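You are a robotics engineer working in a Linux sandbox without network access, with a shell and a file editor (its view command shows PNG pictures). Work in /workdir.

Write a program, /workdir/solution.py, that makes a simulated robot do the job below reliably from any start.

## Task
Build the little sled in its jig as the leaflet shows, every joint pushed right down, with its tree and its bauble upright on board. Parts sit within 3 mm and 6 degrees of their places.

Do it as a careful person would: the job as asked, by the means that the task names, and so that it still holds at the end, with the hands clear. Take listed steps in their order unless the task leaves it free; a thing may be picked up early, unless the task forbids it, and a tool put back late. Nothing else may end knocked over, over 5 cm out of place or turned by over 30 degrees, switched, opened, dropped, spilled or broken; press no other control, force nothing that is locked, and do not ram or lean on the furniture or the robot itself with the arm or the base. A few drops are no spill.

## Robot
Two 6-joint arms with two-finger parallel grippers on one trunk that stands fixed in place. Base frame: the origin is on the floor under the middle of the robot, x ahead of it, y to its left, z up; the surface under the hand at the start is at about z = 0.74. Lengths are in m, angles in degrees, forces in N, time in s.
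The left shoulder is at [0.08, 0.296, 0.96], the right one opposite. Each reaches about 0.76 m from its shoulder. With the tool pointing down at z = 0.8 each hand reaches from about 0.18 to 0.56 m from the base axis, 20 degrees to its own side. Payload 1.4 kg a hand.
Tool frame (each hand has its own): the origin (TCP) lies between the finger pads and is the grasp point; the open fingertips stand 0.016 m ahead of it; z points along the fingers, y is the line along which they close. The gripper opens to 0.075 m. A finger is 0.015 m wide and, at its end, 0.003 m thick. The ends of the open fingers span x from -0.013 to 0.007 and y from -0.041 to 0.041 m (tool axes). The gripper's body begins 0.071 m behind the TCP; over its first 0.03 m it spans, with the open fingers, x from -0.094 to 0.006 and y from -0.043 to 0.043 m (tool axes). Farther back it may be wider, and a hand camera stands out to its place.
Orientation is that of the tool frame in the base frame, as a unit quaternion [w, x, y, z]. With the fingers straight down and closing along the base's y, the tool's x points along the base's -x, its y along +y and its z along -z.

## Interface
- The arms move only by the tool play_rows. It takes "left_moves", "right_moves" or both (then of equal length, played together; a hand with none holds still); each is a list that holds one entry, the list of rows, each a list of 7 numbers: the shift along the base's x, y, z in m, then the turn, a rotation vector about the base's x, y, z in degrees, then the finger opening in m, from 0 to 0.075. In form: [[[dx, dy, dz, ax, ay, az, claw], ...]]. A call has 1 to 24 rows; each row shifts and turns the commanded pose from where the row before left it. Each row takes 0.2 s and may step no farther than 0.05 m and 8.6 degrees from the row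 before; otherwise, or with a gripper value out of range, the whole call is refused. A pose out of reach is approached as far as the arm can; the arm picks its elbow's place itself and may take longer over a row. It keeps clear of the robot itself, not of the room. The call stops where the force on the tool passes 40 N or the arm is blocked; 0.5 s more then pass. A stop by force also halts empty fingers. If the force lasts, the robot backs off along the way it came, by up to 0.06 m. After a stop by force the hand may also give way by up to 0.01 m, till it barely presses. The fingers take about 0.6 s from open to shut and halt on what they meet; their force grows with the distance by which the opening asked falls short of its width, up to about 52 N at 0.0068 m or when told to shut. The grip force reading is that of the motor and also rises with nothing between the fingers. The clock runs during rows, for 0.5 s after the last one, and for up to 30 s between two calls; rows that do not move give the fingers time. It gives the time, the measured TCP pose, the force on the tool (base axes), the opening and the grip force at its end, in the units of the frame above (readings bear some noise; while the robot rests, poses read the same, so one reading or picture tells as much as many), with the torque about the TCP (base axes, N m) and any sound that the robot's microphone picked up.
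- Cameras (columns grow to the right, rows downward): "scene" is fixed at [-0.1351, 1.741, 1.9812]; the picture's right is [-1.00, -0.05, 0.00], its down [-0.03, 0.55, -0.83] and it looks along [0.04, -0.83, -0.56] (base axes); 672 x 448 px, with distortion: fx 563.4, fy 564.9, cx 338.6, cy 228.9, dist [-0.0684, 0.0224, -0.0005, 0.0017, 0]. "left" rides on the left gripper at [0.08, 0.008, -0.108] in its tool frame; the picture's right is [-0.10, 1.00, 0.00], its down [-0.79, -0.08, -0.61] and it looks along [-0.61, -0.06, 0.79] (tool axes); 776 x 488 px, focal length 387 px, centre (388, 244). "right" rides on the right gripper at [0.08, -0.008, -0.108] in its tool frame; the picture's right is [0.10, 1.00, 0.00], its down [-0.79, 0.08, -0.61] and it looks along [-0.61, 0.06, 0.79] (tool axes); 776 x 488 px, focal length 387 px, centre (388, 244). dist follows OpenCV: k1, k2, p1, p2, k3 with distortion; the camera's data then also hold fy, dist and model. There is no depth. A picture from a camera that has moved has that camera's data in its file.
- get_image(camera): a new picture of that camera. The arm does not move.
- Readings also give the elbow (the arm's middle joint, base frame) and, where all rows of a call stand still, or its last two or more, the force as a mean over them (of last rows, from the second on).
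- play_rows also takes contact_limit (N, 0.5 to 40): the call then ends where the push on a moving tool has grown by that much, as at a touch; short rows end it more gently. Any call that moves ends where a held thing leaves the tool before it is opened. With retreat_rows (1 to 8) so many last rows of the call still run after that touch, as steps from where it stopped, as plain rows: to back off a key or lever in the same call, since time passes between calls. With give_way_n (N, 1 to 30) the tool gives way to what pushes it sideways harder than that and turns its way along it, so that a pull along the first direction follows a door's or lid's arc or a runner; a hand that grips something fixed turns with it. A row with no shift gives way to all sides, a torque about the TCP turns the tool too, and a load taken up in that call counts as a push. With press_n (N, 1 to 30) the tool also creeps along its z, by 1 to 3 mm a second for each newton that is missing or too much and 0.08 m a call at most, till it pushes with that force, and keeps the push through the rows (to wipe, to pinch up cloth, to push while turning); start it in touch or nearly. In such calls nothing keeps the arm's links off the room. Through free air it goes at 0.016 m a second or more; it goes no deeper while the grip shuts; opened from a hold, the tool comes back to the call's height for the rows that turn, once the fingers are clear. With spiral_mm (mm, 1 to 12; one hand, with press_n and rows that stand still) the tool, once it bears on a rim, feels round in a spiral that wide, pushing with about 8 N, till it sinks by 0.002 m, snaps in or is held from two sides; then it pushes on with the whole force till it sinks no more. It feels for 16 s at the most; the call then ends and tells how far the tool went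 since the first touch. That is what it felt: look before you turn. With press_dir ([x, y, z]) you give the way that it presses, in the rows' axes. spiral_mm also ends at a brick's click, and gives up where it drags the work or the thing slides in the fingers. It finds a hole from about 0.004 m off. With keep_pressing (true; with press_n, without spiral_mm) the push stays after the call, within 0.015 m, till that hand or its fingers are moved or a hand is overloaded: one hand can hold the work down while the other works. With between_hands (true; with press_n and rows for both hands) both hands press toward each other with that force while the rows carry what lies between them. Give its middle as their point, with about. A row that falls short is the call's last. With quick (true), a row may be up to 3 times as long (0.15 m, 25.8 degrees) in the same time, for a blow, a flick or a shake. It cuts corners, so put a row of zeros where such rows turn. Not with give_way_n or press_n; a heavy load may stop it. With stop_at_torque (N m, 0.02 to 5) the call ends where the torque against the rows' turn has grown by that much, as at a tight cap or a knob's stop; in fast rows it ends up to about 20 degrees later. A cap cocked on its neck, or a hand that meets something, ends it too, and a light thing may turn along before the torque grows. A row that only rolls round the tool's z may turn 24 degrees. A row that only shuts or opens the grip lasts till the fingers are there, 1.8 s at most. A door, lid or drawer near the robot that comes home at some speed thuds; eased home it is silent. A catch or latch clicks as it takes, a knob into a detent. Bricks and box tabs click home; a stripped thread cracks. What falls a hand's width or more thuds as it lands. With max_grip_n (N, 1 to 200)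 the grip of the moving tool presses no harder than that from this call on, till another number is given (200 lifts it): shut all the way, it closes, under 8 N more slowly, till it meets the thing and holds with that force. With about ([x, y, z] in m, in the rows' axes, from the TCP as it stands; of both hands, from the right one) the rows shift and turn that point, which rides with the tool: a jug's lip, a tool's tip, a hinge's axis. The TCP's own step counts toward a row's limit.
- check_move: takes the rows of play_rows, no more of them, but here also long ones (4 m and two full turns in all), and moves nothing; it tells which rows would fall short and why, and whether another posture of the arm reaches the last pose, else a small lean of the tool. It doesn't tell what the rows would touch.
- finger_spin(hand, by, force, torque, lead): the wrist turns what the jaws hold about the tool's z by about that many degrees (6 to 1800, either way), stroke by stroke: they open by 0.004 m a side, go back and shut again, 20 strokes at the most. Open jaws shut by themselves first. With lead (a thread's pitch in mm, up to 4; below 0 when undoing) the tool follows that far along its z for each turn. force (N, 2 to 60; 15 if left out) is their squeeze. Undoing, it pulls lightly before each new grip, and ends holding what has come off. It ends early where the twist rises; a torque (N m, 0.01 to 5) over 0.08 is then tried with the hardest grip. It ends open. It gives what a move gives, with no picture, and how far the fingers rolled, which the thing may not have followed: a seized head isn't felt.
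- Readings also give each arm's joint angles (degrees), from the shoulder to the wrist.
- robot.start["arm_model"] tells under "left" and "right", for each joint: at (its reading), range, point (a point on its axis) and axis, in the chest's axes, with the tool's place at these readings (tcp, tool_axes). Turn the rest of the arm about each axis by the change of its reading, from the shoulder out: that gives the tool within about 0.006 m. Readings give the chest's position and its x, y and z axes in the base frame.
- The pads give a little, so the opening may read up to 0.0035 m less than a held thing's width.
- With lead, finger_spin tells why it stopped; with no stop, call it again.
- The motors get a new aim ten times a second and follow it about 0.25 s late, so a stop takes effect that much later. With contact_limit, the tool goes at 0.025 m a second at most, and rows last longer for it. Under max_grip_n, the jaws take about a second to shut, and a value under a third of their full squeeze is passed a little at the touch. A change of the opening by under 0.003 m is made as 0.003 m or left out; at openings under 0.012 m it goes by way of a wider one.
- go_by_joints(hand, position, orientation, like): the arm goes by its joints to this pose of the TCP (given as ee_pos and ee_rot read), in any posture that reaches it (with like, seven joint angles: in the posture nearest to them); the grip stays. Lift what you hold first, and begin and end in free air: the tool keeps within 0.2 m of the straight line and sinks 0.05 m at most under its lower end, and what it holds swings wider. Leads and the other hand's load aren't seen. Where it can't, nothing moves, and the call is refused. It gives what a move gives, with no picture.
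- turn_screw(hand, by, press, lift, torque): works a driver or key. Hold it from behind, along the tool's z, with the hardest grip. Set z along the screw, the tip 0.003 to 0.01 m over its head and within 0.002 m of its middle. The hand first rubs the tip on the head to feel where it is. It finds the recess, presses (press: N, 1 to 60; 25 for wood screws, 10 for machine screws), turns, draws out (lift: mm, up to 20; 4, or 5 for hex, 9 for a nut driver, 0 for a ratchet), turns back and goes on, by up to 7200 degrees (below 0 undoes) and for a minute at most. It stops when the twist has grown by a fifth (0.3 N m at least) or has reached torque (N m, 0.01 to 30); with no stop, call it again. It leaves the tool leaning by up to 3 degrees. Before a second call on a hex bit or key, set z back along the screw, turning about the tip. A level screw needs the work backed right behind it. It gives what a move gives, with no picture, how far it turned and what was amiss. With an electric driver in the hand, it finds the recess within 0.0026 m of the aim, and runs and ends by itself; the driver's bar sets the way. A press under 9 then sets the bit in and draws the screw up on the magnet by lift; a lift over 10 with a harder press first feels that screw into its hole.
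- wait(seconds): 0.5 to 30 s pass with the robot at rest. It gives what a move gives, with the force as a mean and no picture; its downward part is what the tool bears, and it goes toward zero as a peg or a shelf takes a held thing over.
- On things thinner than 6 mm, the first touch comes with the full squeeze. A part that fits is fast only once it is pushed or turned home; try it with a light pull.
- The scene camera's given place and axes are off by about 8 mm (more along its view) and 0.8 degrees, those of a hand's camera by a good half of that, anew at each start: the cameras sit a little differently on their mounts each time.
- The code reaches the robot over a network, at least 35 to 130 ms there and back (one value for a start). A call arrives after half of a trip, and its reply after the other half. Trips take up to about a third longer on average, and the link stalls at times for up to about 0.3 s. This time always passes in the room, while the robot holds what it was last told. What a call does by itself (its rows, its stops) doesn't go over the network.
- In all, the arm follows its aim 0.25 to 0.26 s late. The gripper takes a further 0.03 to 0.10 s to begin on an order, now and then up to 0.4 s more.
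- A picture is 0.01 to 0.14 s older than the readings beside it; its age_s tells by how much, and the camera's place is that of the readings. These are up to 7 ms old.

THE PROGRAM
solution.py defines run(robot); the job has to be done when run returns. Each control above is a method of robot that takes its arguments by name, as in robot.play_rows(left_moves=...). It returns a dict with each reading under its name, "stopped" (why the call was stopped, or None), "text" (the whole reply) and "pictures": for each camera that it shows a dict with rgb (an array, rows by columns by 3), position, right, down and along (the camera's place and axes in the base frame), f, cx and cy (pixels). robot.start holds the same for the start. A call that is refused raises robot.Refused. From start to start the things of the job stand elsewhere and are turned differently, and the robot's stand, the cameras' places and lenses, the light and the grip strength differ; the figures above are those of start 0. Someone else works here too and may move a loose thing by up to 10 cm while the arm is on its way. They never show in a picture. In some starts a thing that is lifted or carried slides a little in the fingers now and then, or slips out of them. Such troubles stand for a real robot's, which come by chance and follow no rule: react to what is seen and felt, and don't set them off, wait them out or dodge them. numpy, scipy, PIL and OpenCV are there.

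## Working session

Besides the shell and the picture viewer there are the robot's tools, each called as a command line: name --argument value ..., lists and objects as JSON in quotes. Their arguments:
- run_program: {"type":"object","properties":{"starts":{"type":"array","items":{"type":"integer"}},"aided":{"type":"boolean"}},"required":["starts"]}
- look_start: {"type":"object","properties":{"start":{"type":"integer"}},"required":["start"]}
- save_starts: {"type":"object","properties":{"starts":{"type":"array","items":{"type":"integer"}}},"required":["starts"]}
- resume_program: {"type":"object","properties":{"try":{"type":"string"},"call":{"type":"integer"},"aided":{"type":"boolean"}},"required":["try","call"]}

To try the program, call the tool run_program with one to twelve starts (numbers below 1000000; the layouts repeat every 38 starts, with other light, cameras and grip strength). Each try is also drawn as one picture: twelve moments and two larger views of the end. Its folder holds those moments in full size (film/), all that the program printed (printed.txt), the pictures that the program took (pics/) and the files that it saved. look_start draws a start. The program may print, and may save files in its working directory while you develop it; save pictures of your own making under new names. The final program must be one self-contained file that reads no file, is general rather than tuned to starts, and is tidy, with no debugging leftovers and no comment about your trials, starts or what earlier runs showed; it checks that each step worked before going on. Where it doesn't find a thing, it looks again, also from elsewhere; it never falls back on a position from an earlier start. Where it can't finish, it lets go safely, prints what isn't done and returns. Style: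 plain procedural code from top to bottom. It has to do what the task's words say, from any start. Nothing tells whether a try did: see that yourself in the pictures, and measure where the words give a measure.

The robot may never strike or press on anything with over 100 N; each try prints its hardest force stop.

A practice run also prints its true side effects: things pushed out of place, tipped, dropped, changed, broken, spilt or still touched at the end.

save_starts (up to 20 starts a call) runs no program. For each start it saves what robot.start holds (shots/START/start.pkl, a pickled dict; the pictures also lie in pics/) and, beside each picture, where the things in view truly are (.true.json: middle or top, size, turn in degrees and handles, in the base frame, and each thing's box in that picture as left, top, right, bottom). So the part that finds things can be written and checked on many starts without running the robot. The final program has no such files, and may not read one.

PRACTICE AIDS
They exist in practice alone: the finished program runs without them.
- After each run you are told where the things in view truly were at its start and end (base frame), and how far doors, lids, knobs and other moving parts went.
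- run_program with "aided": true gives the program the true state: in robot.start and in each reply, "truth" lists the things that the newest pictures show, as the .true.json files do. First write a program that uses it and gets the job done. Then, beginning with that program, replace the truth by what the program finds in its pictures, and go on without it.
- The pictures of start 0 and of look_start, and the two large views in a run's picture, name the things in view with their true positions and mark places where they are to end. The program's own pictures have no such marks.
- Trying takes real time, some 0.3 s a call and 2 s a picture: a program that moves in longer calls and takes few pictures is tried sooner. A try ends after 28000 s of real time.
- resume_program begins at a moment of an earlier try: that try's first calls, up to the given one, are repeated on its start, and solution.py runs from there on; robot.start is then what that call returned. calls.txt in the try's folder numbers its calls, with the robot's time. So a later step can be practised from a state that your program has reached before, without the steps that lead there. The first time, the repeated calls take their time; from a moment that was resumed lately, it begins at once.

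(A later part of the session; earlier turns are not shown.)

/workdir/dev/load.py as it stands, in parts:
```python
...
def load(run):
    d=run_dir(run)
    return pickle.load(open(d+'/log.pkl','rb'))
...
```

```bash
cd /workdir && cat src/p4_routes.py src/p5_grasps.py
```

```text
# ---------------------------------------------------------------- keeping clear

TRUNK = np.array([(-0.3, -0.42, 0), (0.16, 0.42, 0.855)])
ARM_GAP, PATH_GAP = 0.065, 0.025


def moved_balls(T, balls):
    """Balls (centre, radius) carried by one pose or by a stack of poses."""
    centres = balls[:, :3] @ np.swapaxes(T[..., :3, :3], -1, -2) + T[..., None, :3, 3]
    return np.concatenate([centres, np.broadcast_to(balls[:, 3:], (*centres.shape[:-1], 1))], -1)


def shape_balls(shape, T):
    balls = np.c_[shape["point"][::5], np.full(len(shape["point"][::5]), MM)]
    return moved_balls(T, np.r_[balls, [[0, 0, 0, shape["ball"]]]] if "ball" in shape else balls)


def hand_balls(hand):
    """The gripper with what it holds, in the grip's frame."""
    arm = ARMS[hand]
    balls, held = gripper_balls(max(arm["width"], arm["claw"])), THINGS.get(arm["holds"])
    return np.r_[balls, shape_balls(held["shape"], held["in_hand"])] if held else balls


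def link_balls(hand, q):
    """The shoulder's foot and the upper arm (9 balls), then the forearm."""
    frames = joint_frames(hand, q)
    shoulder, elbow, wrist = frames[1:4, :3, 3]
    centres = np.r_[np.linspace(shoulder - (0.01, 0, 0.1), shoulder, 3), np.linspace(shoulder, elbow, 6),
                    np.linspace(apply(frames[2], (0, 0, 0.06)), wrist, 6)]
    return moved_balls(STATE["base"], np.c_[centres, np.full(15, 0.045)])


def arm_balls(hand, q=None):
    q = ARMS[hand]["joints"] if q is None else q
    return np.r_[link_balls(hand, q), moved_balls(true_pose(hand, q, ARMS[hand]["bias"]), hand_balls(hand))]


def ball_gap(first, second):
    return (cdist(first[:, :3], second[:, :3]) - first[:, 3:] - second[:, 3]).min()


def clearance(balls, names=None):
    """Least distance of each set of balls from the table, the trunk and the things that stand about."""
    P = balls[..., :3].reshape(-1, 3)
    in_base = apply(inv(STATE["base"]), P)
    distance = np.minimum(P[:, 2], norm(np.maximum(TRUNK[0] - in_base, in_base - TRUNK[1]).clip(0)))
    for name in THINGS if names is None else names:
        if not THINGS[name]["hand"]:
            distance = np.minimum(distance, distance_to(THINGS[name]["shape"], THINGS[name]["T"], P, 0.075))
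    return (distance.reshape(balls.shape[:-1]) - balls[..., 3]).min(-1)


def path_is_clear(hand, postures, others, caution):
    """Whether an even swing through the postures keeps off the room, the arm itself and the given balls."""
    steps = np.concatenate([np.linspace(a, b, int(abs(b - a).max() / 2.5) + 2) for a, b in zip(postures, postures[1:])])
    carried, bias = hand_balls(hand), ARMS[hand]["bias"]
    links = np.array([link_balls(hand, q) for q in steps])
    hands = moved_balls(np.array([true_pose(hand, q, bias) for q in steps]), carried)
    room = clearance(np.concatenate([links[:, 9:], hands], 1))
    way = np.r_[0, np.cumsum(norm(np.diff(hands[:, 0, :3], axis=0)))]
    need = np.minimum(room[0] + 0.15 * way, room[-1] + 0.15 * (way[-1] - way)).clip(0, PATH_GAP) * caution - 2 * MM
    if (room < need).any():
        return False
    for limit, gaps in ((0.005, [ball_gap(a[:9], b[::3]) for a, b in zip(links, hands)]),
                        (ARM_GAP, [ball_gap(np.r_[a, b[::3]], others) for a, b in zip(links, hands)])):
        if min(gaps) < min(limit, gaps[0] - MM, max(gaps[-1] - MM, limit - 0.01)):
            return False
    return True


def raised(hand, T, lift):
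    """The posture for T lifted by so much, or as far as the arm can; the wrist gives way for the rest."""
    q = posture_for(hand, shifted(T, UP * lift))
    return q.clip(LIMITS[:, 0] + 2, LIMITS[:, 1] - 2)


def route(hand, T, others):
    """Postures that take the hand to T without touching anything, or None."""
    arm, dice = ARMS[hand], np.random.default_rng(0)
    start, end = arm["joints"], posture_for(hand, T)
    ways = [[]]
    for height in (0.12, 0.17, 0.22, 0.28):
        ways.append([raised(hand, pose_, height - pose_[2, 3]) for pose_ in (arm["T"], T) if pose_[2, 3] < height])
    for _ in range(25):
        way = ways[dice.integers(2, 5)]
        via = (start + end) / 2 + dice.normal(0, 12, 6) + (0, -25, 10, 0, 0, 0)
        ways.append(way[:1] + [via.clip(LIMITS[:, 0] + 5, LIMITS[:, 1] - 5)] + way[1:])
    for caution, some in ((1, ways[:5]), (0.7, ways), (0.35, ways[:12])):
        for way in some:
            if path_is_clear(hand, [start, *way, end], others, caution):
                return [*way, end]
    return None


def parking_pose(hand):
    side = 1 if hand == "left" else -1
    return STATE["base"] @ pose((0.3, 0.42 * side, 1.0), turn(z=25 * side) @ turn(y=-10) @ DOWNWARD)


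def draw_back(hand):
    """Moves a hand that has come too near the other arm straight away from it, if there is room."""
    mine, others = arm_balls(hand), arm_balls(other_than(hand))
    nearness = np.exp(-(cdist(mine[:, :3], others[:, :3]) - mine[:, 3:] - others[:, 3]) / 0.015)
    way = unit(nearness.sum(1) @ mine[:, :3] - nearness.sum(0) @ others[:, :3])
    T = shifted(ARMS[hand]["T"], 0.04 * unit(np.r_[way[:2], max(way[2], 0)]))
    if clearance(moved_balls(T, hand_balls(hand))) > 0.005:
        glide(hand, T)


def travel(hand, T, may_park=True):
    """Brings the hand to T through free air; the other hand makes room if need be."""
    arm, other = ARMS[hand], other_than(hand)
    for _ in range(3):
        if arm["adrift"]:
            arm.update(aim=arm["read"], adrift=False)
        way = route(hand, T, arm_balls(other))
        stopped = swing_through(hand, way) if way else "no way"
        if not stopped or arm["holds"] and not holding(hand):
            return not stopped
        note("travel", hand, stopped)
        if arm["adrift"]:
            arm.update(aim=arm["read"], adrift=False)
            draw_back(hand)
        if may_park:
            may_park = False
            travel(other, parking_pose(other), False)
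        elif not way:
            break
    return False


# ---------------------------------------------------------------- places to look from

DOWNWARD = np.diag([-1.0, 1, -1])


def viewpoint(hand, target, bearing, dip, distance):
    """The grip's pose from which its camera has the target in the free half of its picture."""
    sight = turn(z=bearing) @ turn(y=dip)[:, 0]
    R = turn(z=bearing) @ turn(y=dip - 71.4) @ DOWNWARD
    return pose(target - sight * distance - R @ ARMS[hand]["camera"][:3, 3], R)


def viewpoints(hand, target, bearing, dip, others):
    """Clear poses that show the target, nearest first to the wanted bearing and dip."""
    wishes = [(abs(turned) / 25 + abs(tilted) / 12 + abs(distance - 0.33) / 0.06, bearing + turned, dip + tilted, distance)
              for turned in range(-90, 91, 15) for tilted in (0, 10, 20, 30) for distance in (0.28, 0.33, 0.39, 0.46)]
    poses = np.array([viewpoint(hand, target, *wish[1:]) for wish in sorted(wishes)])
    postures, margins = rough_joints(hand, poses)
    for T, q in zip(poses[margins > 4], postures[margins > 4]):
        balls = arm_balls(hand, q)
        if clearance(balls[9:]) > PATH_GAP and ball_gap(balls, others) > ARM_GAP + 0.01 and ball_gap(balls[:9], balls[15:]) > 0.01:
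            yield T

# ---------------------------------------------------------------- choosing grasps
# A pinch is a point of a part, the axis along which the fingers close on it, the width there and a cost.

X, Y = np.eye(3)[:2]
PINCHES = {
    "runner": [((POST, 0, 34), Y, 8, 0), ((-POST, 0, 34), Y, 8, 2), ((-POST, 0, 43), X, 26, 3), ((BACK_POST - 18.5, 0, 43), X, 62.2, 4)],
    "bearer": [((0, 0, 15), X, 8, 0), ((0, 0, 27), Y, 8, 2)],
    "wide slat": [((0, 0, 3), Y, 32, 0)],
    "narrow slat": [((0, 0, 3), Y, 20, 0)],
    "backrest": [((0, 0, 64), X, 8, 0), ((0, 35, 55), X, 8, 2), ((0, -35, 55), X, 8, 2)],
    "tow bar": [((0, 0, 0), turn(y=a) @ X, 13.2, 0) for a in (0, -15, 15, -30, 30)],
    "tree": [((0, 0, 28), Y, 28, 0)],
    "bauble": [((0, 0, 0), Y, 45, 0)],
}
FLIP = turn(z=180)
SPINS = [turn(z=a) for a in range(0, 360, 10)]
SYMMETRIES = {
    "runner": [turn()], "backrest": [turn()], "bearer": [turn(), FLIP], "tree": SPINS, "bauble": SPINS,
    "wide slat": [turn(), turn(x=180)], "narrow slat": [turn(), FLIP, turn(x=180), turn(y=180)],
    "tow bar": [turn(y=a) @ R for a in (0, 90, 180, 270) for R in (turn(), FLIP)],
}
# How a part can rest on the table: the height of its origin, its turn and the cost of leaving it so.
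RESTS = {
    "runner": [(4, turn(x=90), 0), (4, turn(x=-90), 0), (0, turn(), 3)],
    "bearer": [(0, turn(), 0), (4, turn(y=90), 1), (4, turn(y=-90), 1)],
    "wide slat": [(0, turn(), 0)], "narrow slat": [(0, turn(), 0)], "tow bar": [(7.9, turn(), 0)],
    "backrest": [(4, turn(y=90), 0), (4, turn(y=-90), 0), (0, turn(), 4)],
    "tree": [(18.1, turn(y=101.5), 0), (0, turn(), 12)],
    "bauble": [(BALL, turn(), 0), (BALL, turn(y=100), 1)],
}
CLAW_ROOM, HOVER, MOVE_COST = 0.012, 0.045, 8


def grasps_of(kind):
    """All grasps of a kind of part: the grip's poses in the part's frame, the widths and the costs."""
    if "grasps" not in SHAPES[kind]:
        poses, widths, costs = [], [], []
        for point, axis, width, cost in PINCHES[kind]:
            square = unit(UP - axis * axis[2])
            for angle, side, (beyond, shallow) in product(range(0, 360, 5), (1, -1), BITES):
                ahead = turn(*axis * angle) @ square
                R = np.c_[np.cross(side * axis, ahead), side * axis, ahead]
                poses.append(pose(np.array(point) * MM + ahead * (beyond - 16) * MM, R))
                widths.append(width * MM)
                costs.append(cost + shallow)
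        poses, widths, costs = np.array(poses), np.array(widths), np.array(costs)
        fits = np.zeros(len(poses), bool)
        for width in set(widths):
            balls = moved_balls(poses[widths == width], gripper_balls(width + 2 * MM))
            fits[widths == width] = (distance_to(SHAPES[kind], np.eye(4), balls[..., :3].reshape(-1, 3), 0.04)
                                     .reshape(balls.shape[:2]) > balls[..., 3]).all(1)
        SHAPES[kind]["grasps"] = poses[fits], widths[fits], costs[fits]
    return SHAPES[kind]["grasps"]


BITES = ((10, 0), (6, 0.4), (2, 1.2), (0, 2.5), (-2, 4))


def twins(kind, T):
    """The poses in which a part looks just as it does at T."""
    middle = pose(UP * 3 * MM * ("slat" in kind))
    if SYMMETRIES[kind] is SPINS and abs(T[2, 2]) < 0.97:
        T = T @ pose(R=turn(z=heading(T[2, :2])))
    return np.array([T @ middle @ pose(R=R) @ inv(middle) for R in SYMMETRIES[kind]])


def way_out(G):
    """The direction in which open fingers leave a grasp: upward, square to their closing axis."""
    return unit(UP - G[..., :3, 1] * G[..., 2:3, 1])


def grasp_costs(kind, places, obstacles):
    """For each hand and grasp of a part at any of the places: the cost, infinite where it won't do, and the place."""
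    grasps, widths, _ = grasps_of(kind)
    G = places[:, None] @ grasps
    slope, lean = np.degrees(np.arcsin(abs(G[..., 2, 1]).clip(0, 1))), np.degrees(np.arccos((-G[..., 2, 2]).clip(-1, 1)))
    costs = np.full((2, *lean.shape), np.inf)
    k = (slope < (35 if kind == "tow bar" else 20)) & (lean < 85)
    for h, hand in enumerate(HANDS):
        above = G[k] + pose(UP * 0.025, np.zeros((3, 3))) - pose(R=np.zeros((3, 3)))
        margin = np.minimum(rough_joints(hand, G[k])[1], rough_joints(hand, above)[1])
        costs[h][k] = np.where(margin > 2.5, 8 / margin.clip(1), np.inf) + (lean[k] / 32) ** 2 + (slope[k] / 15) ** 2
    for width in set(widths):
        k = np.isfinite(costs).any(0) & (widths == width)
        balls = moved_balls(G[k], gripper_balls(min(width + CLAW_ROOM, OPEN)))
        room, out = (balls[..., 2] - balls[..., 3]).min(-1) + 0.7 * MM, np.c_[way_out(G[k]), np.zeros(k.sum())]
        for lift in (0, 0.012, 0.028) if obstacles else ():
            left = room > MM
            room[left] = np.minimum(room[left], clearance(balls[left] + out[left, None] * lift, obstacles))
        costs[:, k] += np.where(room > MM, 2 * MM / room.clip(MM), np.inf)
    return costs.min(1).ravel(), places[np.tile(costs.argmin(1), 1).ravel()]


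def resting_places(name):
    """Poses on free stretches of the table in which the part could be left to take a new grasp."""
    kind, others = THINGS[name]["kind"], [n for n in THINGS if n != name]
    spots = free_spots(others, norm(np.subtract(*bounds_of(SHAPES[kind]))) / 2 + 0.025)
    return [(pose((*spot[:2], height * MM), turn(z=yaw) @ R) @ pose(-middle_of(kind) * (R.T @ UP == 0)), cost)
            for spot in spots for height, R, cost in RESTS[kind] for yaw in range(0, 360, 20)]


def middle_of(kind):
    return np.mean(bounds_of(SHAPES[kind]), 0)


def plan_move(name, goals, dislike):
    """The next move toward one of the goals (pose, cost): hand, grasp, the part's pose before and after,
    and whether that is the goal. Where no single grasp serves well, the part is first set down elsewhere."""
    kind, others = THINGS[name]["kind"], [n for n in THINGS if n != name]
    grasps, widths, base = grasps_of(kind)
    base = np.tile(base, 2) + dislike
    start, start_place = grasp_costs(kind, twins(kind, THINGS[name]["T"]), others)
    ends = [grasp_costs(kind, twins(kind, T), others) for T, _ in goals]
    end_costs = np.array([costs + cost for (costs, _), (_, cost) in zip(ends, goals)])
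    end = end_costs.min(0) + base
    best = int(np.argmin(start + end))
    total, place, final = (start + end)[best], ends[end_costs[:, best].argmin()][1][best], True
    if total > start.min() + end.min() + MOVE_COST + 2 and np.isfinite(start.min() + end.min()):
        rests = resting_places(name)
        table = np.array([grasp_costs(kind, twins(kind, T), ())[0] for T, _ in rests]).reshape(len(rests), len(end))
        stay = np.array([cost for _, cost in rests]) + MOVE_COST
        onward = (table + end).min(1) + stay
        useful = np.argsort(onward)[:40]
        onward = np.minimum(onward, np.min([(table + table[r] + base).min(1) + onward[r] for r in useful], 0, initial=np.inf) + stay)
        for r in np.argsort((start + base + table).min(1) + onward)[:6]:
            costs, places = grasp_costs(kind, twins(kind, rests[r][0]), others)
            g = int(np.argmin(start + base + costs))
            if (start + base + costs)[g] + onward[r] < total:
                total, best, place, final = (start + base + costs)[g] + onward[r], g, places[g], False
    if not np.isfinite(total):
        return None
    g = best % len(grasps)
    return {"hand": HANDS[best // len(grasps)], "grasp": grasps[g], "width": widths[g], "from": start_place[best],
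            "to": place, "final": final, "cost": total}
```

```bash
cd /workdir && cat src/p6_find.py; cat dev/n.py dev/load.py; python3 dev/n.py 43 | cut -c1-260
```

```text
# ---------------------------------------------------------------- finding things
# Many poses of a shape are scored against the colours and the edges of several views at once; the
# best ones are fitted and then judged by how well their edges and colours match.

WOODEN, REDDISH, BLUISH, WHITE, GOLDEN, BARE = range(6)
COLOUR_OF = np.array([WOODEN, WOODEN, WOODEN, WOODEN, REDDISH, BLUISH, WHITE, GOLDEN, BARE, WHITE])
HOLDERS = {"jig": 16, "rack": 11, "slat rest": 13, "ornament rack": 16}
GOOD = {"leaflet": 0.45, "rack": 0.5, "slat rest": 0.45, "bauble": 0.4, "tree": 0.62, "bearer": 0.7, "tow bar": 0.55, "backrest": 0.55}
SEATS = {
    "runner": ("rack", [at(2.4, -40, 4), at(2.4, -85, 4)]),
    "bearer": ("rack", [at(-15, 42, 4), at(-85, 42, 4)]),
    "backrest": ("rack", [at(65, 42, 4)]),
    "slat rest": ("wide slat", [at(0, 0, -13)]),
    "tree": ("ornament rack", [at(0, -40, 5)]),
}


def ramp(x, low, high):
    return np.clip((x - low) / (high - low), 0, 1)


def sample(view, points):
    """Rows and columns of points (camera frame) in a picture, and which of them are in sight."""
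    uv = pixels(view, points).clip(-1, 2000) + 0.5
    rows, columns = view["free"].shape
    v, u = uv[..., 1].astype(int).clip(0, rows - 1), uv[..., 0].astype(int).clip(0, columns - 1)
    return v, u, (points[..., 2] > 0.05) & (uv > 0).all(-1) & (uv < (columns, rows)).all(-1) & view["free"][v, u]


def table_grid(step, low=(0.2, -0.75), high=(0.8, 0.55)):
    """Points of the table's plane, in the world frame."""
    x, y = np.meshgrid(*[np.arange(a, b, step) for a, b in zip(low, high)])
    return apply(STATE["base"], np.c_[x.ravel(), y.ravel(), np.full(x.size, TABLE)]) * (1, 1, 0)


def study(view):
    """Adds to a view how much each pixel has of each colour, and its distance from edges of each direction."""
    if "colours" in view:
        return view
    logs, arm = np.log(cv2.GaussianBlur(view["rgb"], (0, 0), 0.8) + np.float32(8)), ARMS[view["hand"]]
    v, u, seen = sample(view, apply(inv(camera_of(view)), table_grid(0.005, (0.25, -0.4), (0.65, 0.45))))
    grey = logs[v[seen], u[seen]]
    grey = grey[(abs(grey[:, 0] - grey[:, 2] + 0.1) < 0.3) & (abs(grey[:, 0] - grey[:, 1]) < 0.2) & (grey[:, 1] > 4)]
    if len(grey) > 200 or "grey" not in arm:
        arm["grey"] = np.median(grey, 0) if len(grey) else np.full(3, 4.8)
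    r, g, b = np.moveaxis(logs - arm["grey"], -1, 0)
    red, dull = ramp(r - g, 0.55, 0.8), 1 - ramp(np.maximum(abs(r - b), abs(r - g) * 2), 0.12, 0.25)
    weight = (dull * (abs(g) < 0.3)).astype(np.float32)
    light = g - cv2.blur(g.astype(np.float32) * weight, (91, 91)) / (cv2.blur(weight, (91, 91)) + 0.02)
    view["colours"] = (255 * np.array([
        ramp(r - b, 0.15, 0.35) * ramp(g - b, 0.03, 0.15) * (1 - red), red, ramp(b - r, 0.1, 0.35),
        ramp(2 * light + r - g, 0.08, 0.3) * (1 - ramp(abs(r - b), 0.3, 0.45)),
        ramp(2 * g - b - r, 0.14, 0.24) * ramp(g - b, 0.28, 0.4) * ramp(r - g, 0.05, 0.1),
        dull * ramp(light, -0.5, -0.3) * (1 - ramp(light, 0.15, 0.3))])).astype(np.uint8)
    if "leaflet" in THINGS:
        outline = apply(inv(camera_of(view)) @ THINGS["leaflet"]["T"], SHAPES["leaflet"]["point"] * 1.04 - X * 6 * MM)
        outline = pixels(view, outline[outline[:, 2] > 0.03]).astype(np.int32)
        if len(outline) > 2:
            cv2.fillConvexPoly(view["colours"][WHITE], cv2.convexHull(outline), 50)
    dx, dy = (cv2.Sobel(view["smooth"] * 400, cv2.CV_32F, *order) for order in ((1, 0), (0, 1)))
    channel = np.argmax(dx ** 2 + dy ** 2, -1)[..., None]
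    dx, dy = (np.take_along_axis(d, channel, -1)[..., 0] for d in (dx, dy))
    edge = (cv2.Canny(dx.astype(np.int16), dy.astype(np.int16), 25, 55, L2gradient=True) > 0) & view["free"]
    direction = np.arctan2(dx, -dy) / np.pi * 8
    view["edges"] = np.array([cv2.distanceTransform((~(edge & (abs((direction - k + 4) % 8 - 4) < 0.85))).astype(np.uint8),
                                                    cv2.DIST_L2, 3).clip(0, 60) * 4 for k in range(8)], np.uint8)
    return view


def colour_spots(shape, count):
    """Points just inside a shape, with their colours."""
    points, colours = shape["point"] - (shape["a"] + shape["b"]) * 1.8 * MM, COLOUR_OF[shape["finish"][:, 0]]
    if PAPER in shape["finish"]:
        low = shape["point"][:, 2] < 0.04
        outside = (shape["point"] + shape["b"] * 8 * MM)[low] - X * 6 * MM
        points = np.r_[(shape["point"] - shape["b"] * 4 * MM)[low], outside]
        colours = np.repeat([WHITE, BARE], low.sum())
    if "ball" in shape:
        points, colours = unit(np.random.default_rng(0).normal(size=(count, 3))) * shape["ball"] * 0.95, np.full(count, BLUISH)
    k = np.linspace(0, len(points) - 1, count).astype(int)
    return points[k], colours[k]


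def carried(T, vectors, shift=1):
    return vectors.astype(np.float32) @ np.swapaxes(T[:, :3, :3], 1, 2) + T[:, None, :3, 3] * shift


def colour_score(shape, poses, views, count):
    points, colours = colour_spots(shape, count)
    total, seen_total = np.zeros(len(poses)), 0.4 * count
    for view in views:
        v, u, seen = sample(view, carried((inv(camera_of(view)) @ poses).astype(np.float32), points))
        total, seen_total = total + (view["colours"][colours, v, u] * seen).sum(1) / 255, seen_total + seen.sum(1)
    return total / seen_total


def edge_score(shape, poses, views, count, slack):
    k = np.linspace(0, len(shape["point"]) - 1, count).astype(int)
    total, seen_total = np.zeros(len(poses)), 0.25 * count
    for view in views:
        T = (inv(camera_of(view)) @ poses).astype(np.float32)
        if "ball" in shape:
            P, along, _ = ball_outline(shape["ball"], T[:, :3, 3], count)
            v, u, seen = sample(view, P)
        else:
            P, along = carried(T, shape["point"][k]), carried(T, shape["along"][k], 0)
            sees_a, sees_b = ((carried(T, shape[face][k], 0) * P).sum(-1) < 0 for face in "ab")
            v, u, seen = sample(view, P)
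            seen &= np.where(shape["kind"][k] == SMOOTH, sees_a ^ sees_b, sees_a | sees_b)
        d = along[..., :2] - P[..., :2] * along[..., 2:] / P[..., 2:].clip(0.01)
        direction = np.round(np.arctan2(d[..., 1], d[..., 0]) / np.pi * 8).astype(int) % 8
        miss = view["edges"][direction, v, u] / (4 * (0.7 + slack * view["f"] / P[..., 2].clip(0.05)))
        total, seen_total = total + (np.exp(-0.5 * miss ** 2) * seen).sum(1), seen_total + seen.sum(1)
    return total / seen_total


def score(shape, poses, views, count, slack):
    views = [view for view in views if sample(view, apply(inv(camera_of(view)) @ poses[0], shape["point"]))[2].any()
             or sample(view, apply(inv(camera_of(view)), poses[:, :3, 3]))[2].any()]
    parts = [colour_score(shape, some, views, count // 2).clip(0, 0.6) *
             (0.2 + edge_score(shape, some, views, count, slack))
             for some in np.array_split(poses, len(poses) // 4000 + 1)]
    return np.concatenate(parts)


def best_views(views, point, count):
    """The views that show most of the surroundings of a point, from nearest."""
    around = point + np.array(list(product((-0.04, 0, 0.04), (-0.04, 0, 0.04), (0, 0.02))))
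    local = [apply(inv(camera_of(view)), around) for view in views]
    worth = [sample(view, P)[2].mean() / max(norm(P).mean(), 0.25) for view, P in zip(views, local)]
    return [views[i] for i in np.argsort(worth)[::-1][:count] if worth[i] > 0]


def bare_share(views, points):
    """How much like bare table each point looks, in the view where it does most."""
    best = np.zeros(len(points))
    for view in views:
        v, u, seen = sample(view, apply(inv(camera_of(view)), points))
        best = np.maximum(best, cv2.blur(study(view)["colours"][BARE], (5, 5))[v, u] * seen / 255)
    return best


def table_spots(views, step, reach):
    """The points of the table within reach of a stretch that is seen bare, and not behind the leaflet."""
    coarse, spots = table_grid(0.01), table_grid(step)
    if "leaflet" in THINGS:
        behind = lambda P: (apply(inv(THINGS["leaflet"]["T"]), P) * (-1, 1, 0)).T
        coarse, spots = (P[(behind(P)[0] > 0) | (abs(behind(P)[1]) > 0.21)] for P in (coarse, spots))
    bare = coarse[bare_share(views, coarse) > 0.8]
    bare = bare[cKDTree(bare).query_ball_point(bare, 0.021, return_length=True) >= 8]
    return spots[cKDTree(bare).query(spots)[0] < reach]


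def support_under(points):
    height = np.zeros(len(points))
    for name, top in HOLDERS.items():
        if name in THINGS:
            local, (low, high) = apply(inv(THINGS[name]["T"]), points), bounds_of(SHAPES[name])
            height[((local > low) & (local < high))[:, :2].all(1)] = top * MM
    return height


def rests_to_try(kind):
    if kind == "bauble":
        return [(BALL, turn()), (BALL + 12.5, turn())]
    if kind in ("wide slat", "narrow slat"):
        return [(0, turn()), (13, turn())]
    return [(height, R) for height, R, _ in RESTS.get(kind, [(0, turn(), 0)])][:2 if kind == "bearer" else None]


def poses_to_try(kind, views, spots, turn_step):
    """Resting poses over the spots at which the views show the thing's colour."""
    points, colours = colour_spots(SHAPES[kind], 200)
    k = norm(points - points.mean(0)).argmin()
    anchor, poses = points[k] * (kind != "bauble"), []
    masks = [cv2.dilate(view["colours"][colours[k]], np.ones((9, 9))) for view in views]
    for height, R in rests_to_try(kind):
        places = spots + UP * (height * MM + (R @ anchor)[2])
        total, seen_total = 0, 0.3
        for view, mask in zip(views, masks):
            v, u, seen = sample(view, apply(inv(camera_of(view)), places))
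            total, seen_total = total + mask[v, u] / 255 * seen, seen_total + seen
        places = places[total / seen_total > 0.5]
        upright = SYMMETRIES.get(kind) is SPINS and R[2, 2] > 0.99
        half = kind in ("narrow slat", "tow bar", "bearer") and R[2, 2] > 0.99
        for yaw in np.arange(0, 180 if half else 360, 360 if upright else turn_step):
            T = np.tile(pose(R=turn(z=yaw) @ R), (len(places), 1, 1))
            T[:, :3, 3] = places - T[:, :3, :3] @ anchor
            poses.append(T)
    return np.concatenate(poses)


def jittered(T, middle, sd, dice, count=250):
    moves = np.tile(np.eye(4), (count, 1, 1))
    steps = dice.normal(size=(count, 6)) * sd * (np.arange(count) > 0)[:, None]
    moves[:, :3, :3] = Rotation.from_rotvec(steps[:, 3:], degrees=True).as_matrix()
    centre = apply(T, middle)
    moves[:, :3, 3] = steps[:, :3] + centre - moves[:, :3, :3] @ centre
    return moves @ T


def alike(kind, A, B, within):
    """Whether two poses of a shape put it in much the same place."""
    points = SHAPES[kind]["point"][::7]
    return cdist(apply(A, points), apply(B, points)).min(1).max() < within + 3 * MM


def overlapping(kind, poses, count, depth):
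    """At which of the poses a thing of this kind would stick in something else."""
    inner = carried(poses, colour_spots(SHAPES[kind], count)[0])
    inside = np.zeros(inner.shape[:2], bool)
    for thing in THINGS.values():
        if not thing["hand"]:
            inside |= distance_to(thing["shape"], thing["T"], inner.reshape(-1, 3), 0.005).reshape(inside.shape) < -depth
    return inside.mean(1) > 0.12


def best_poses(kind, poses, views, slack, count, freedom):
    """The best few distinct poses, each polished by trying its neighbours."""
    shape, dice, found = SHAPES[kind], np.random.default_rng(0), []
    if len(poses) > 3000:
        poses = poses[np.argsort(-score(shape, poses, views, 24, slack * 1.3))[:6000]]
    if len(poses) > 10:
        poses = poses[~overlapping(kind, poses, 16, 0)][:3000]
    for T in poses[np.argsort(-score(shape, poses, views, 120, slack))[:150]] if len(poses) else ():
        if len(found) < count and not any(alike(kind, T, other, 2 * slack) for other in found):
            found.append(T)
    for i, T in enumerate(found):
        near = best_views(views, apply(T, middle_of(kind)), 5)
        for share in (1, 0.6, 0.3, 0.15) if near else ():
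            tries = jittered(found[i], middle_of(kind) * (kind != "bauble"), freedom * share, dice)
            found[i] = tries[score(shape, tries, near, 120, slack * share).argmax()]
    return found


def capped(T, views, within=180):
    """A bauble's pose, turned so that its cap lies where the views show gold."""
    dice = np.random.default_rng(0)
    cap = np.array([(x, y, z) for z in (23, 26, 29) for x, y in arc(0, 0, 4.5, 0, 300, 6)]) * MM
    points, weights = np.r_[cap, cap * (2, 2, 1)], np.repeat([1, -0.6], len(cap))
    for angle in (within / 2, 8, 3):
        tries = jittered(T, np.zeros(3), spread(0, 0, 0, angle), dice, 2000 if angle > 20 else 200)
        total = -1e-4 * np.degrees(np.arccos((tries[:, :3, 2] @ T[:3, 2]).clip(-1, 1))) - 99 * (tries[:, 2, 2] < -0.6)
        for view in views:
            M = inv(camera_of(view)) @ tries
            P, centre = carried(M, points), M[:, None, :3, 3]
            v, u, seen = sample(view, P)
            seen &= (((P - centre) * unit(P)).sum(-1) < 0) | (norm(np.cross(centre, unit(P))) > BALL * MM)
            total = total + ((study(view)["colours"][GOLDEN, v, u] / 255 - 0.15 * (weights > 0)) * seen) @ weights
        T = tries[total.argmax()]
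    return T


def judge(name, kind, T, views, sd, stages=NEAR):
    """Fits one guess and says how good it is, from 0 to 1; the views stay as they were."""
    near = [dict(view) for view in best_views(views, apply(T, middle_of(kind)), 4)]
    add_thing(name, kind, T, sd)
    share, count = fit(near, [name], FINE if kind == "bauble" else stages)[name] if near else (0, 0)
    if kind == "bauble":
        THINGS[name]["T"] = capped(THINGS[name]["T"], near)
    thing = THINGS.pop(name)
    bad = overlapping(kind, thing["T"][None], 150, -0.5 * MM)[0]
    colour = colour_score(thing["shape"], thing["T"][None], near, 100)[0] if near else 0
    return share * count / (count + 10) * ramp(colour, 0.1, 0.45) * (not bad), thing["T"]


def find(name, kind, views, poses, slack=3 * MM, count=4, freedom=spread(3, 4, 0, 0), sd=spread(4, 4, 1, 1)):
    """Looks for a thing at the given poses and enters it if the pictures bear it out."""
    upright = poses[:, 2, 2] > 0.9
    guesses = [T for some in (poses[upright], poses[~upright]) for T in best_poses(kind, some, views, slack, count, freedom)]
    quality, T = max([judge(name, kind, T, views, sd) for T in guesses], key=lambda r: r[0], default=(0, None))
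    STATE["quality"] = quality
    if quality > GOOD.get(kind, 0.65):
        add_thing(name, kind, T, sd)
        THINGS[name]["quality"] = quality
    return name in THINGS
"""compact notes: n.py RUN [START] [from to]"""
import sys,glob,re
run=int(sys.argv[1]); pat='%03d_start%s'%(run,sys.argv[2] if len(sys.argv)>2 else '*')
for d in sorted(glob.glob('/workdir/runs/'+pat)):
    L=[l.rstrip() for l in open(d+'/notes.txt')]
    if len(sys.argv)>3:
        a,b=int(sys.argv[3]),int(sys.argv[4]) if len(sys.argv)>4 else 10**6
        for l in L:
            if l and a<=int(l.split()[0])<=b: print(re.sub(' +',' ',l)[:int(sys.argv[5]) if len(sys.argv)>5 else 150])
        continue
    print('==',d[-12:]); cur=None; out=[]
    for l in L:
        if not l: continue
        w=l.split()
        if ' plan ' in l:
            m=re.match(r"(\d+) (.*) plan (None|\('(\w)\w+', (\w)\w+, '([\d.]+)')",l)
            cur=dict(t='%s %s:%s'%(m[1],m[2],'NONE' if m[3]=='None' else m[4]+('' if m[5]=='T' else '(rest)')+m[6]),f=0,d=0,F=0,h='',x=[]); out.append(cur)
        elif cur is None: print(l[:150])
        elif w[1]=='feel': cur['f']+=1
        elif w[1]=='drive':
            v=re.findall(r'\[(.*?)\]',l); cur['d']+=1; cur['F']=-float(v[0].split()[2]); cur['h']=v[1]
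        elif w[1] not in('pick','over','down','width','sled'): cur['x'].append(' '.join(w)[:110])
    for c in out: print(c['t'],'f%d d%d F%.0f [%s]'%(c['f'],c['d'],c['F'],c['h']) if c['f'] else '',*c['x'])
import glob,pickle,sys,time
for f in sorted(glob.glob('/workdir/src/p*.py')): exec(compile(open(f).read(),f,'exec'))
exec(compile(open('/workdir/dev/aid.py').read(),'aid','exec'))
SHAPES.update(make_shapes())
def load(run):
    d=run_dir(run)
    return pickle.load(open(d+'/log.pkl','rb'))
def restore(L,i):
    "state at the i-th picture"
    k=[j for j,e in enumerate(L) if e['call']=='view'][i]; s=L[k-2]
    ARMS.clear(); ARMS.update({h:dict(a) for h,a in s['arms'].items()}); STATE['base']=s['base']; THINGS.clear()
    for n,t in s['things'].items(): THINGS[n]={**t,'shape':SHAPES[t['kind']]}
    STATE.update(s.get('state',{})); v=dict(L[k]['view']); v.update({'rgb':cv2.imdecode(L[k]['jpg'],1)} if 'jpg' in L[k] else {}); v['smooth']=cv2.GaussianBlur(np.sqrt(v['rgb'].astype(np.float32)/255),(0,0),0.7); mask_fingers(v); return v

def restore_snap(L,n=None):
    "state at the last snapshot before call n"
    if n: L=L[:[i for i,e in enumerate(L) if e.get('n')==n+1][0]]
    s=[e for e in L if e['call']=='snap'][-1]
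    ARMS.clear(); ARMS.update({h:dict(a) for h,a in s['arms'].items()}); STATE['base']=s['base']; THINGS.clear()
    for k,t in s['things'].items(): THINGS[k]={**t,'shape':SHAPES[t['kind']]}
    STATE.update(s.get('state',{}))
== /043_start15
32 runner 2:l1.4 f2 d3 F6 [0.3 0.3 0.1]
109 runner 1:l1.2 f6 d3 F6 [0.1 -0.1 -0.0]
186 bearer 1:l3.0  224 TROUBLE blocked
== s/043_start2
32 runner 2:l1.3 f1 d3 F6 [0.0 0.0 -0.0]
77 runner 1:l1.2 f1 d3 F6 [0.1 -0.0 0.2]
130 bearer 1:l2.5 f2 d10 F18 [-0.2 1.0 0.1]
207 bearer 2:l1.2 f2 d19 F28 [-0.1 1.4 0.2] 208 travel left no way
310 wide slat:l1.6 f1 d9 F15 [0.0 1.5 0.3] 311 travel left no way
391 narrow slat 1:l1.8 f1 d5 F10 [0.4 1.2 -0.1] 392 travel left no way
460 narrow slat 2:l2.6  461 travel left no way 497 TROUBLE blocked
== s/043_start3
32 runner 2:l1.5 f1 d3 F6 [0.2 0.1 -0.1]
85 runner 1:l1.2 f1 d3 F6 [0.2 0.1 -0.1]
142 bearer 1:l2.8 f1 d14 F26 [0.2 -0.1 -0.2]
236 bearer 2:l1.1 f1 d16 F28 [0.1 -1.2 0.1] 252 travel left no way
325 wide slat:l3.0 f1 d11 F18 [-0.1 -0.5 0.2] 326 travel left no way
422 narrow slat 2:l2.4 f1 d6 F10 [0.3 -0.8 -0.1] 423 travel left no way
504 narrow slat 1:r4.7 f1 d7 F10 [0.1 -0.1 0.0] 523 travel right no way
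593 backrest:l2.1  623 TROUBLE blocked
== s/043_start8
32 runner 2:l0.8 f3 d2 F6 [-0.6 -0.1 0.0]
102 runner 1:l1.0 f1 d3 F6 [0.2 0.0 -0.1]
180 bearer 2:l2.7 f1 d14 F26 [-0.2 -1.2 0.0]
290 bearer 1:l1.0 f1 d20 F28 [-0.1 1.4 0.1]
412 wide slat:l1.3 f3 d12 F22 [0.2 0.8 0.1] 413 travel left no way
517 narrow slat 1:l1.6 f1 d6 F10 [-0.5 -0.1 -0.0] 518 travel left no way
623 narrow slat 2:l1.7 f3 d8 F12 [-0.5 1.5 -0.3] 624 travel left no way
721 backrest:l1.1 f1 d15 F28 [0.4 2.2 -0.5]
856 tow bar:l4.2 f1 d11 F8 [-0.2 0.1 -1.5]
986 tree:r2.1 f11 d15 F20 [-2.1 -0.9 1.9] 1013 travel right no way
```

```bash
cd /workdir && cat dev/t44.py; python3 dev/n.py 43 15 186 230; python3 dev/n.py 43 2 460 500; python3 dev/n.py 43 3 593 630; cat > dev/t50.py <<'E'
exec(open('/workdir/dev/load.py').read())
L=load((45,0))
C=[e for e in L if e['call']=='play_rows']
print(len(C))
for e in C:
    if 'out of reach' in e['r']['text']: print(e['n'],end=' ')
E
python3 dev/t50.py
```

```text
import sys; sys.path.insert(0,'/workdir/dev')
exec(open('/workdir/dev/load.py').read())
run,start,a,b=map(int,sys.argv[1:5]); h=sys.argv[5]
L=load((run,start)); aim=None
for e in L:
    if e['call']=='snap': aim=e['arms'][h]['aim']
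    if e['call']=='play_rows' and h+'_moves' in e['kw'] and aim is not None:
        for row in e['kw'][h+'_moves'][0]: aim=pose(aim[:3,3]+row[:3],turn(*row[3:6])@aim[:3,:3])
        if a<=e['n']<=b:
            rd=read_pose(h,e['r']); q=joints_for(h,rd)[0]; qa=joints_for(h,aim)[0]
            print(e['n'],'q',q.round(2),'lead',(qa-q).round(2),'pos',(rd[:3,3]*1000).round(1),'F',np.array(e['r'][h+'_contact_force']))
186 sled r2(-0.3 0.2 -0.0 -0.1 0.0 -0.0|0.9) r1(-0.0 0.1 -0.2 0.0 0.0 -0.1|0.9)
186 bearer 1 plan ('left', True, '3.0', '8') [52.5 1.7 62.9 -7.8 7.8 89.8]
190 pick bearer 1 0.75/207 [-0.3 0.2 0.1 0.2 0.1 0.1] [-7.3 -9.8 39.3 -0.4 0.3 -0.4]
195 pick bearer 1 0.74/244 [0.1 0.2 -0.0 0.1 0.1 0.1] [-1.8 -2.0 18.8 -0.0 0.1 0.1]
212 pick bearer 1 0.74/242 [-0.3 0.2 0.0 0.2 -0.1 0.4] [-0.7 -1.2 -1.8 -0.1 0.3 -0.5]
214 pick bearer 1 0.72/242 [-0.1 0.5 0.1 0.3 -0.2 0.3] [-0.3 -1.0 -0.3 -0.1 0.4 -0.1]
224 TROUBLE blocked
460 sled r2(0.1 0.0 0.1 -2.6 0.0 -0.0|0.9) r1(0.1 -0.1 0.0 -2.4 -0.0 -0.0|0.9) b1(-0.0 1.6 0.2 0.1 0.2 0.0|0.8) b2(0.3 1.5 0.3 -0.1 0.6 -0.2|0.8) wt(0
460 narrow slat 2 plan ('left', True, '2.6', '20') [-2.6 42.0 72.7 -0.0 -15.0 0.0]
461 travel left no way
464 pick narrow slat 2 0.98/187 [0.6 1.0 -0.1 -0.1 0.2 -0.2] [4.5 1.1 42.8 0.3 -0.1 0.1]
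470 pick narrow slat 2 0.99/203 [0.4 0.8 -0.1 -0.2 -0.1 -0.1] [2.1 1.8 17.2 0.2 -0.1 -0.0]
480 pick narrow slat 2 0.96/209 [-0.4 0.8 0.6 -0.3 0.1 -0.3] [0.7 1.6 -1.5 0.2 -0.2 0.1]
487 pick narrow slat 2 0.98/212 [-0.3 0.5 0.8 -0.3 0.2 -0.2] [2.1 -2.0 4.5 -0.2 -0.2 -0.1]
497 TROUBLE blocked
593 sled r2(-0.2 0.2 -0.2 -0.5 0.1 -0.0|0.8) r1(-0.1 0.0 -0.0 1.0 -0.1 0.0|0.9) b1(0.1 -0.0 0.1 0.2 -0.1 0.2|0.9) b2(-0.5 0.5 0.7 0.1 0.3 -0.0|0.8) wt
593 backrest plan ('left', True, '2.1', '8') [89.5 2.0 107.6 -15.7 15.7 89.0]
597 pick backrest 0.85/231 [0.3 0.3 0.1 0.0 -0.2 0.2] [1.3 -0.7 49.3 -0.6 -0.6 -0.0]
600 pick backrest 0.86/225 [0.3 0.1 0.0 0.1 -0.1 0.1] [0.6 0.4 20.2 -0.1 0.2 0.3]
606 pick backrest 0.85/225 [0.1 0.1 0.0 0.1 -0.2 0.1] [0.5 0.3 1.1 0.0 -0.1 -0.1]
613 pick backrest 0.85/225 [-0.0 -0.2 -0.1 0.1 -0.2 0.1] [-1.1 -0.3 0.5 0.1 0.3 -0.1]
623 TROUBLE blocked
144
```

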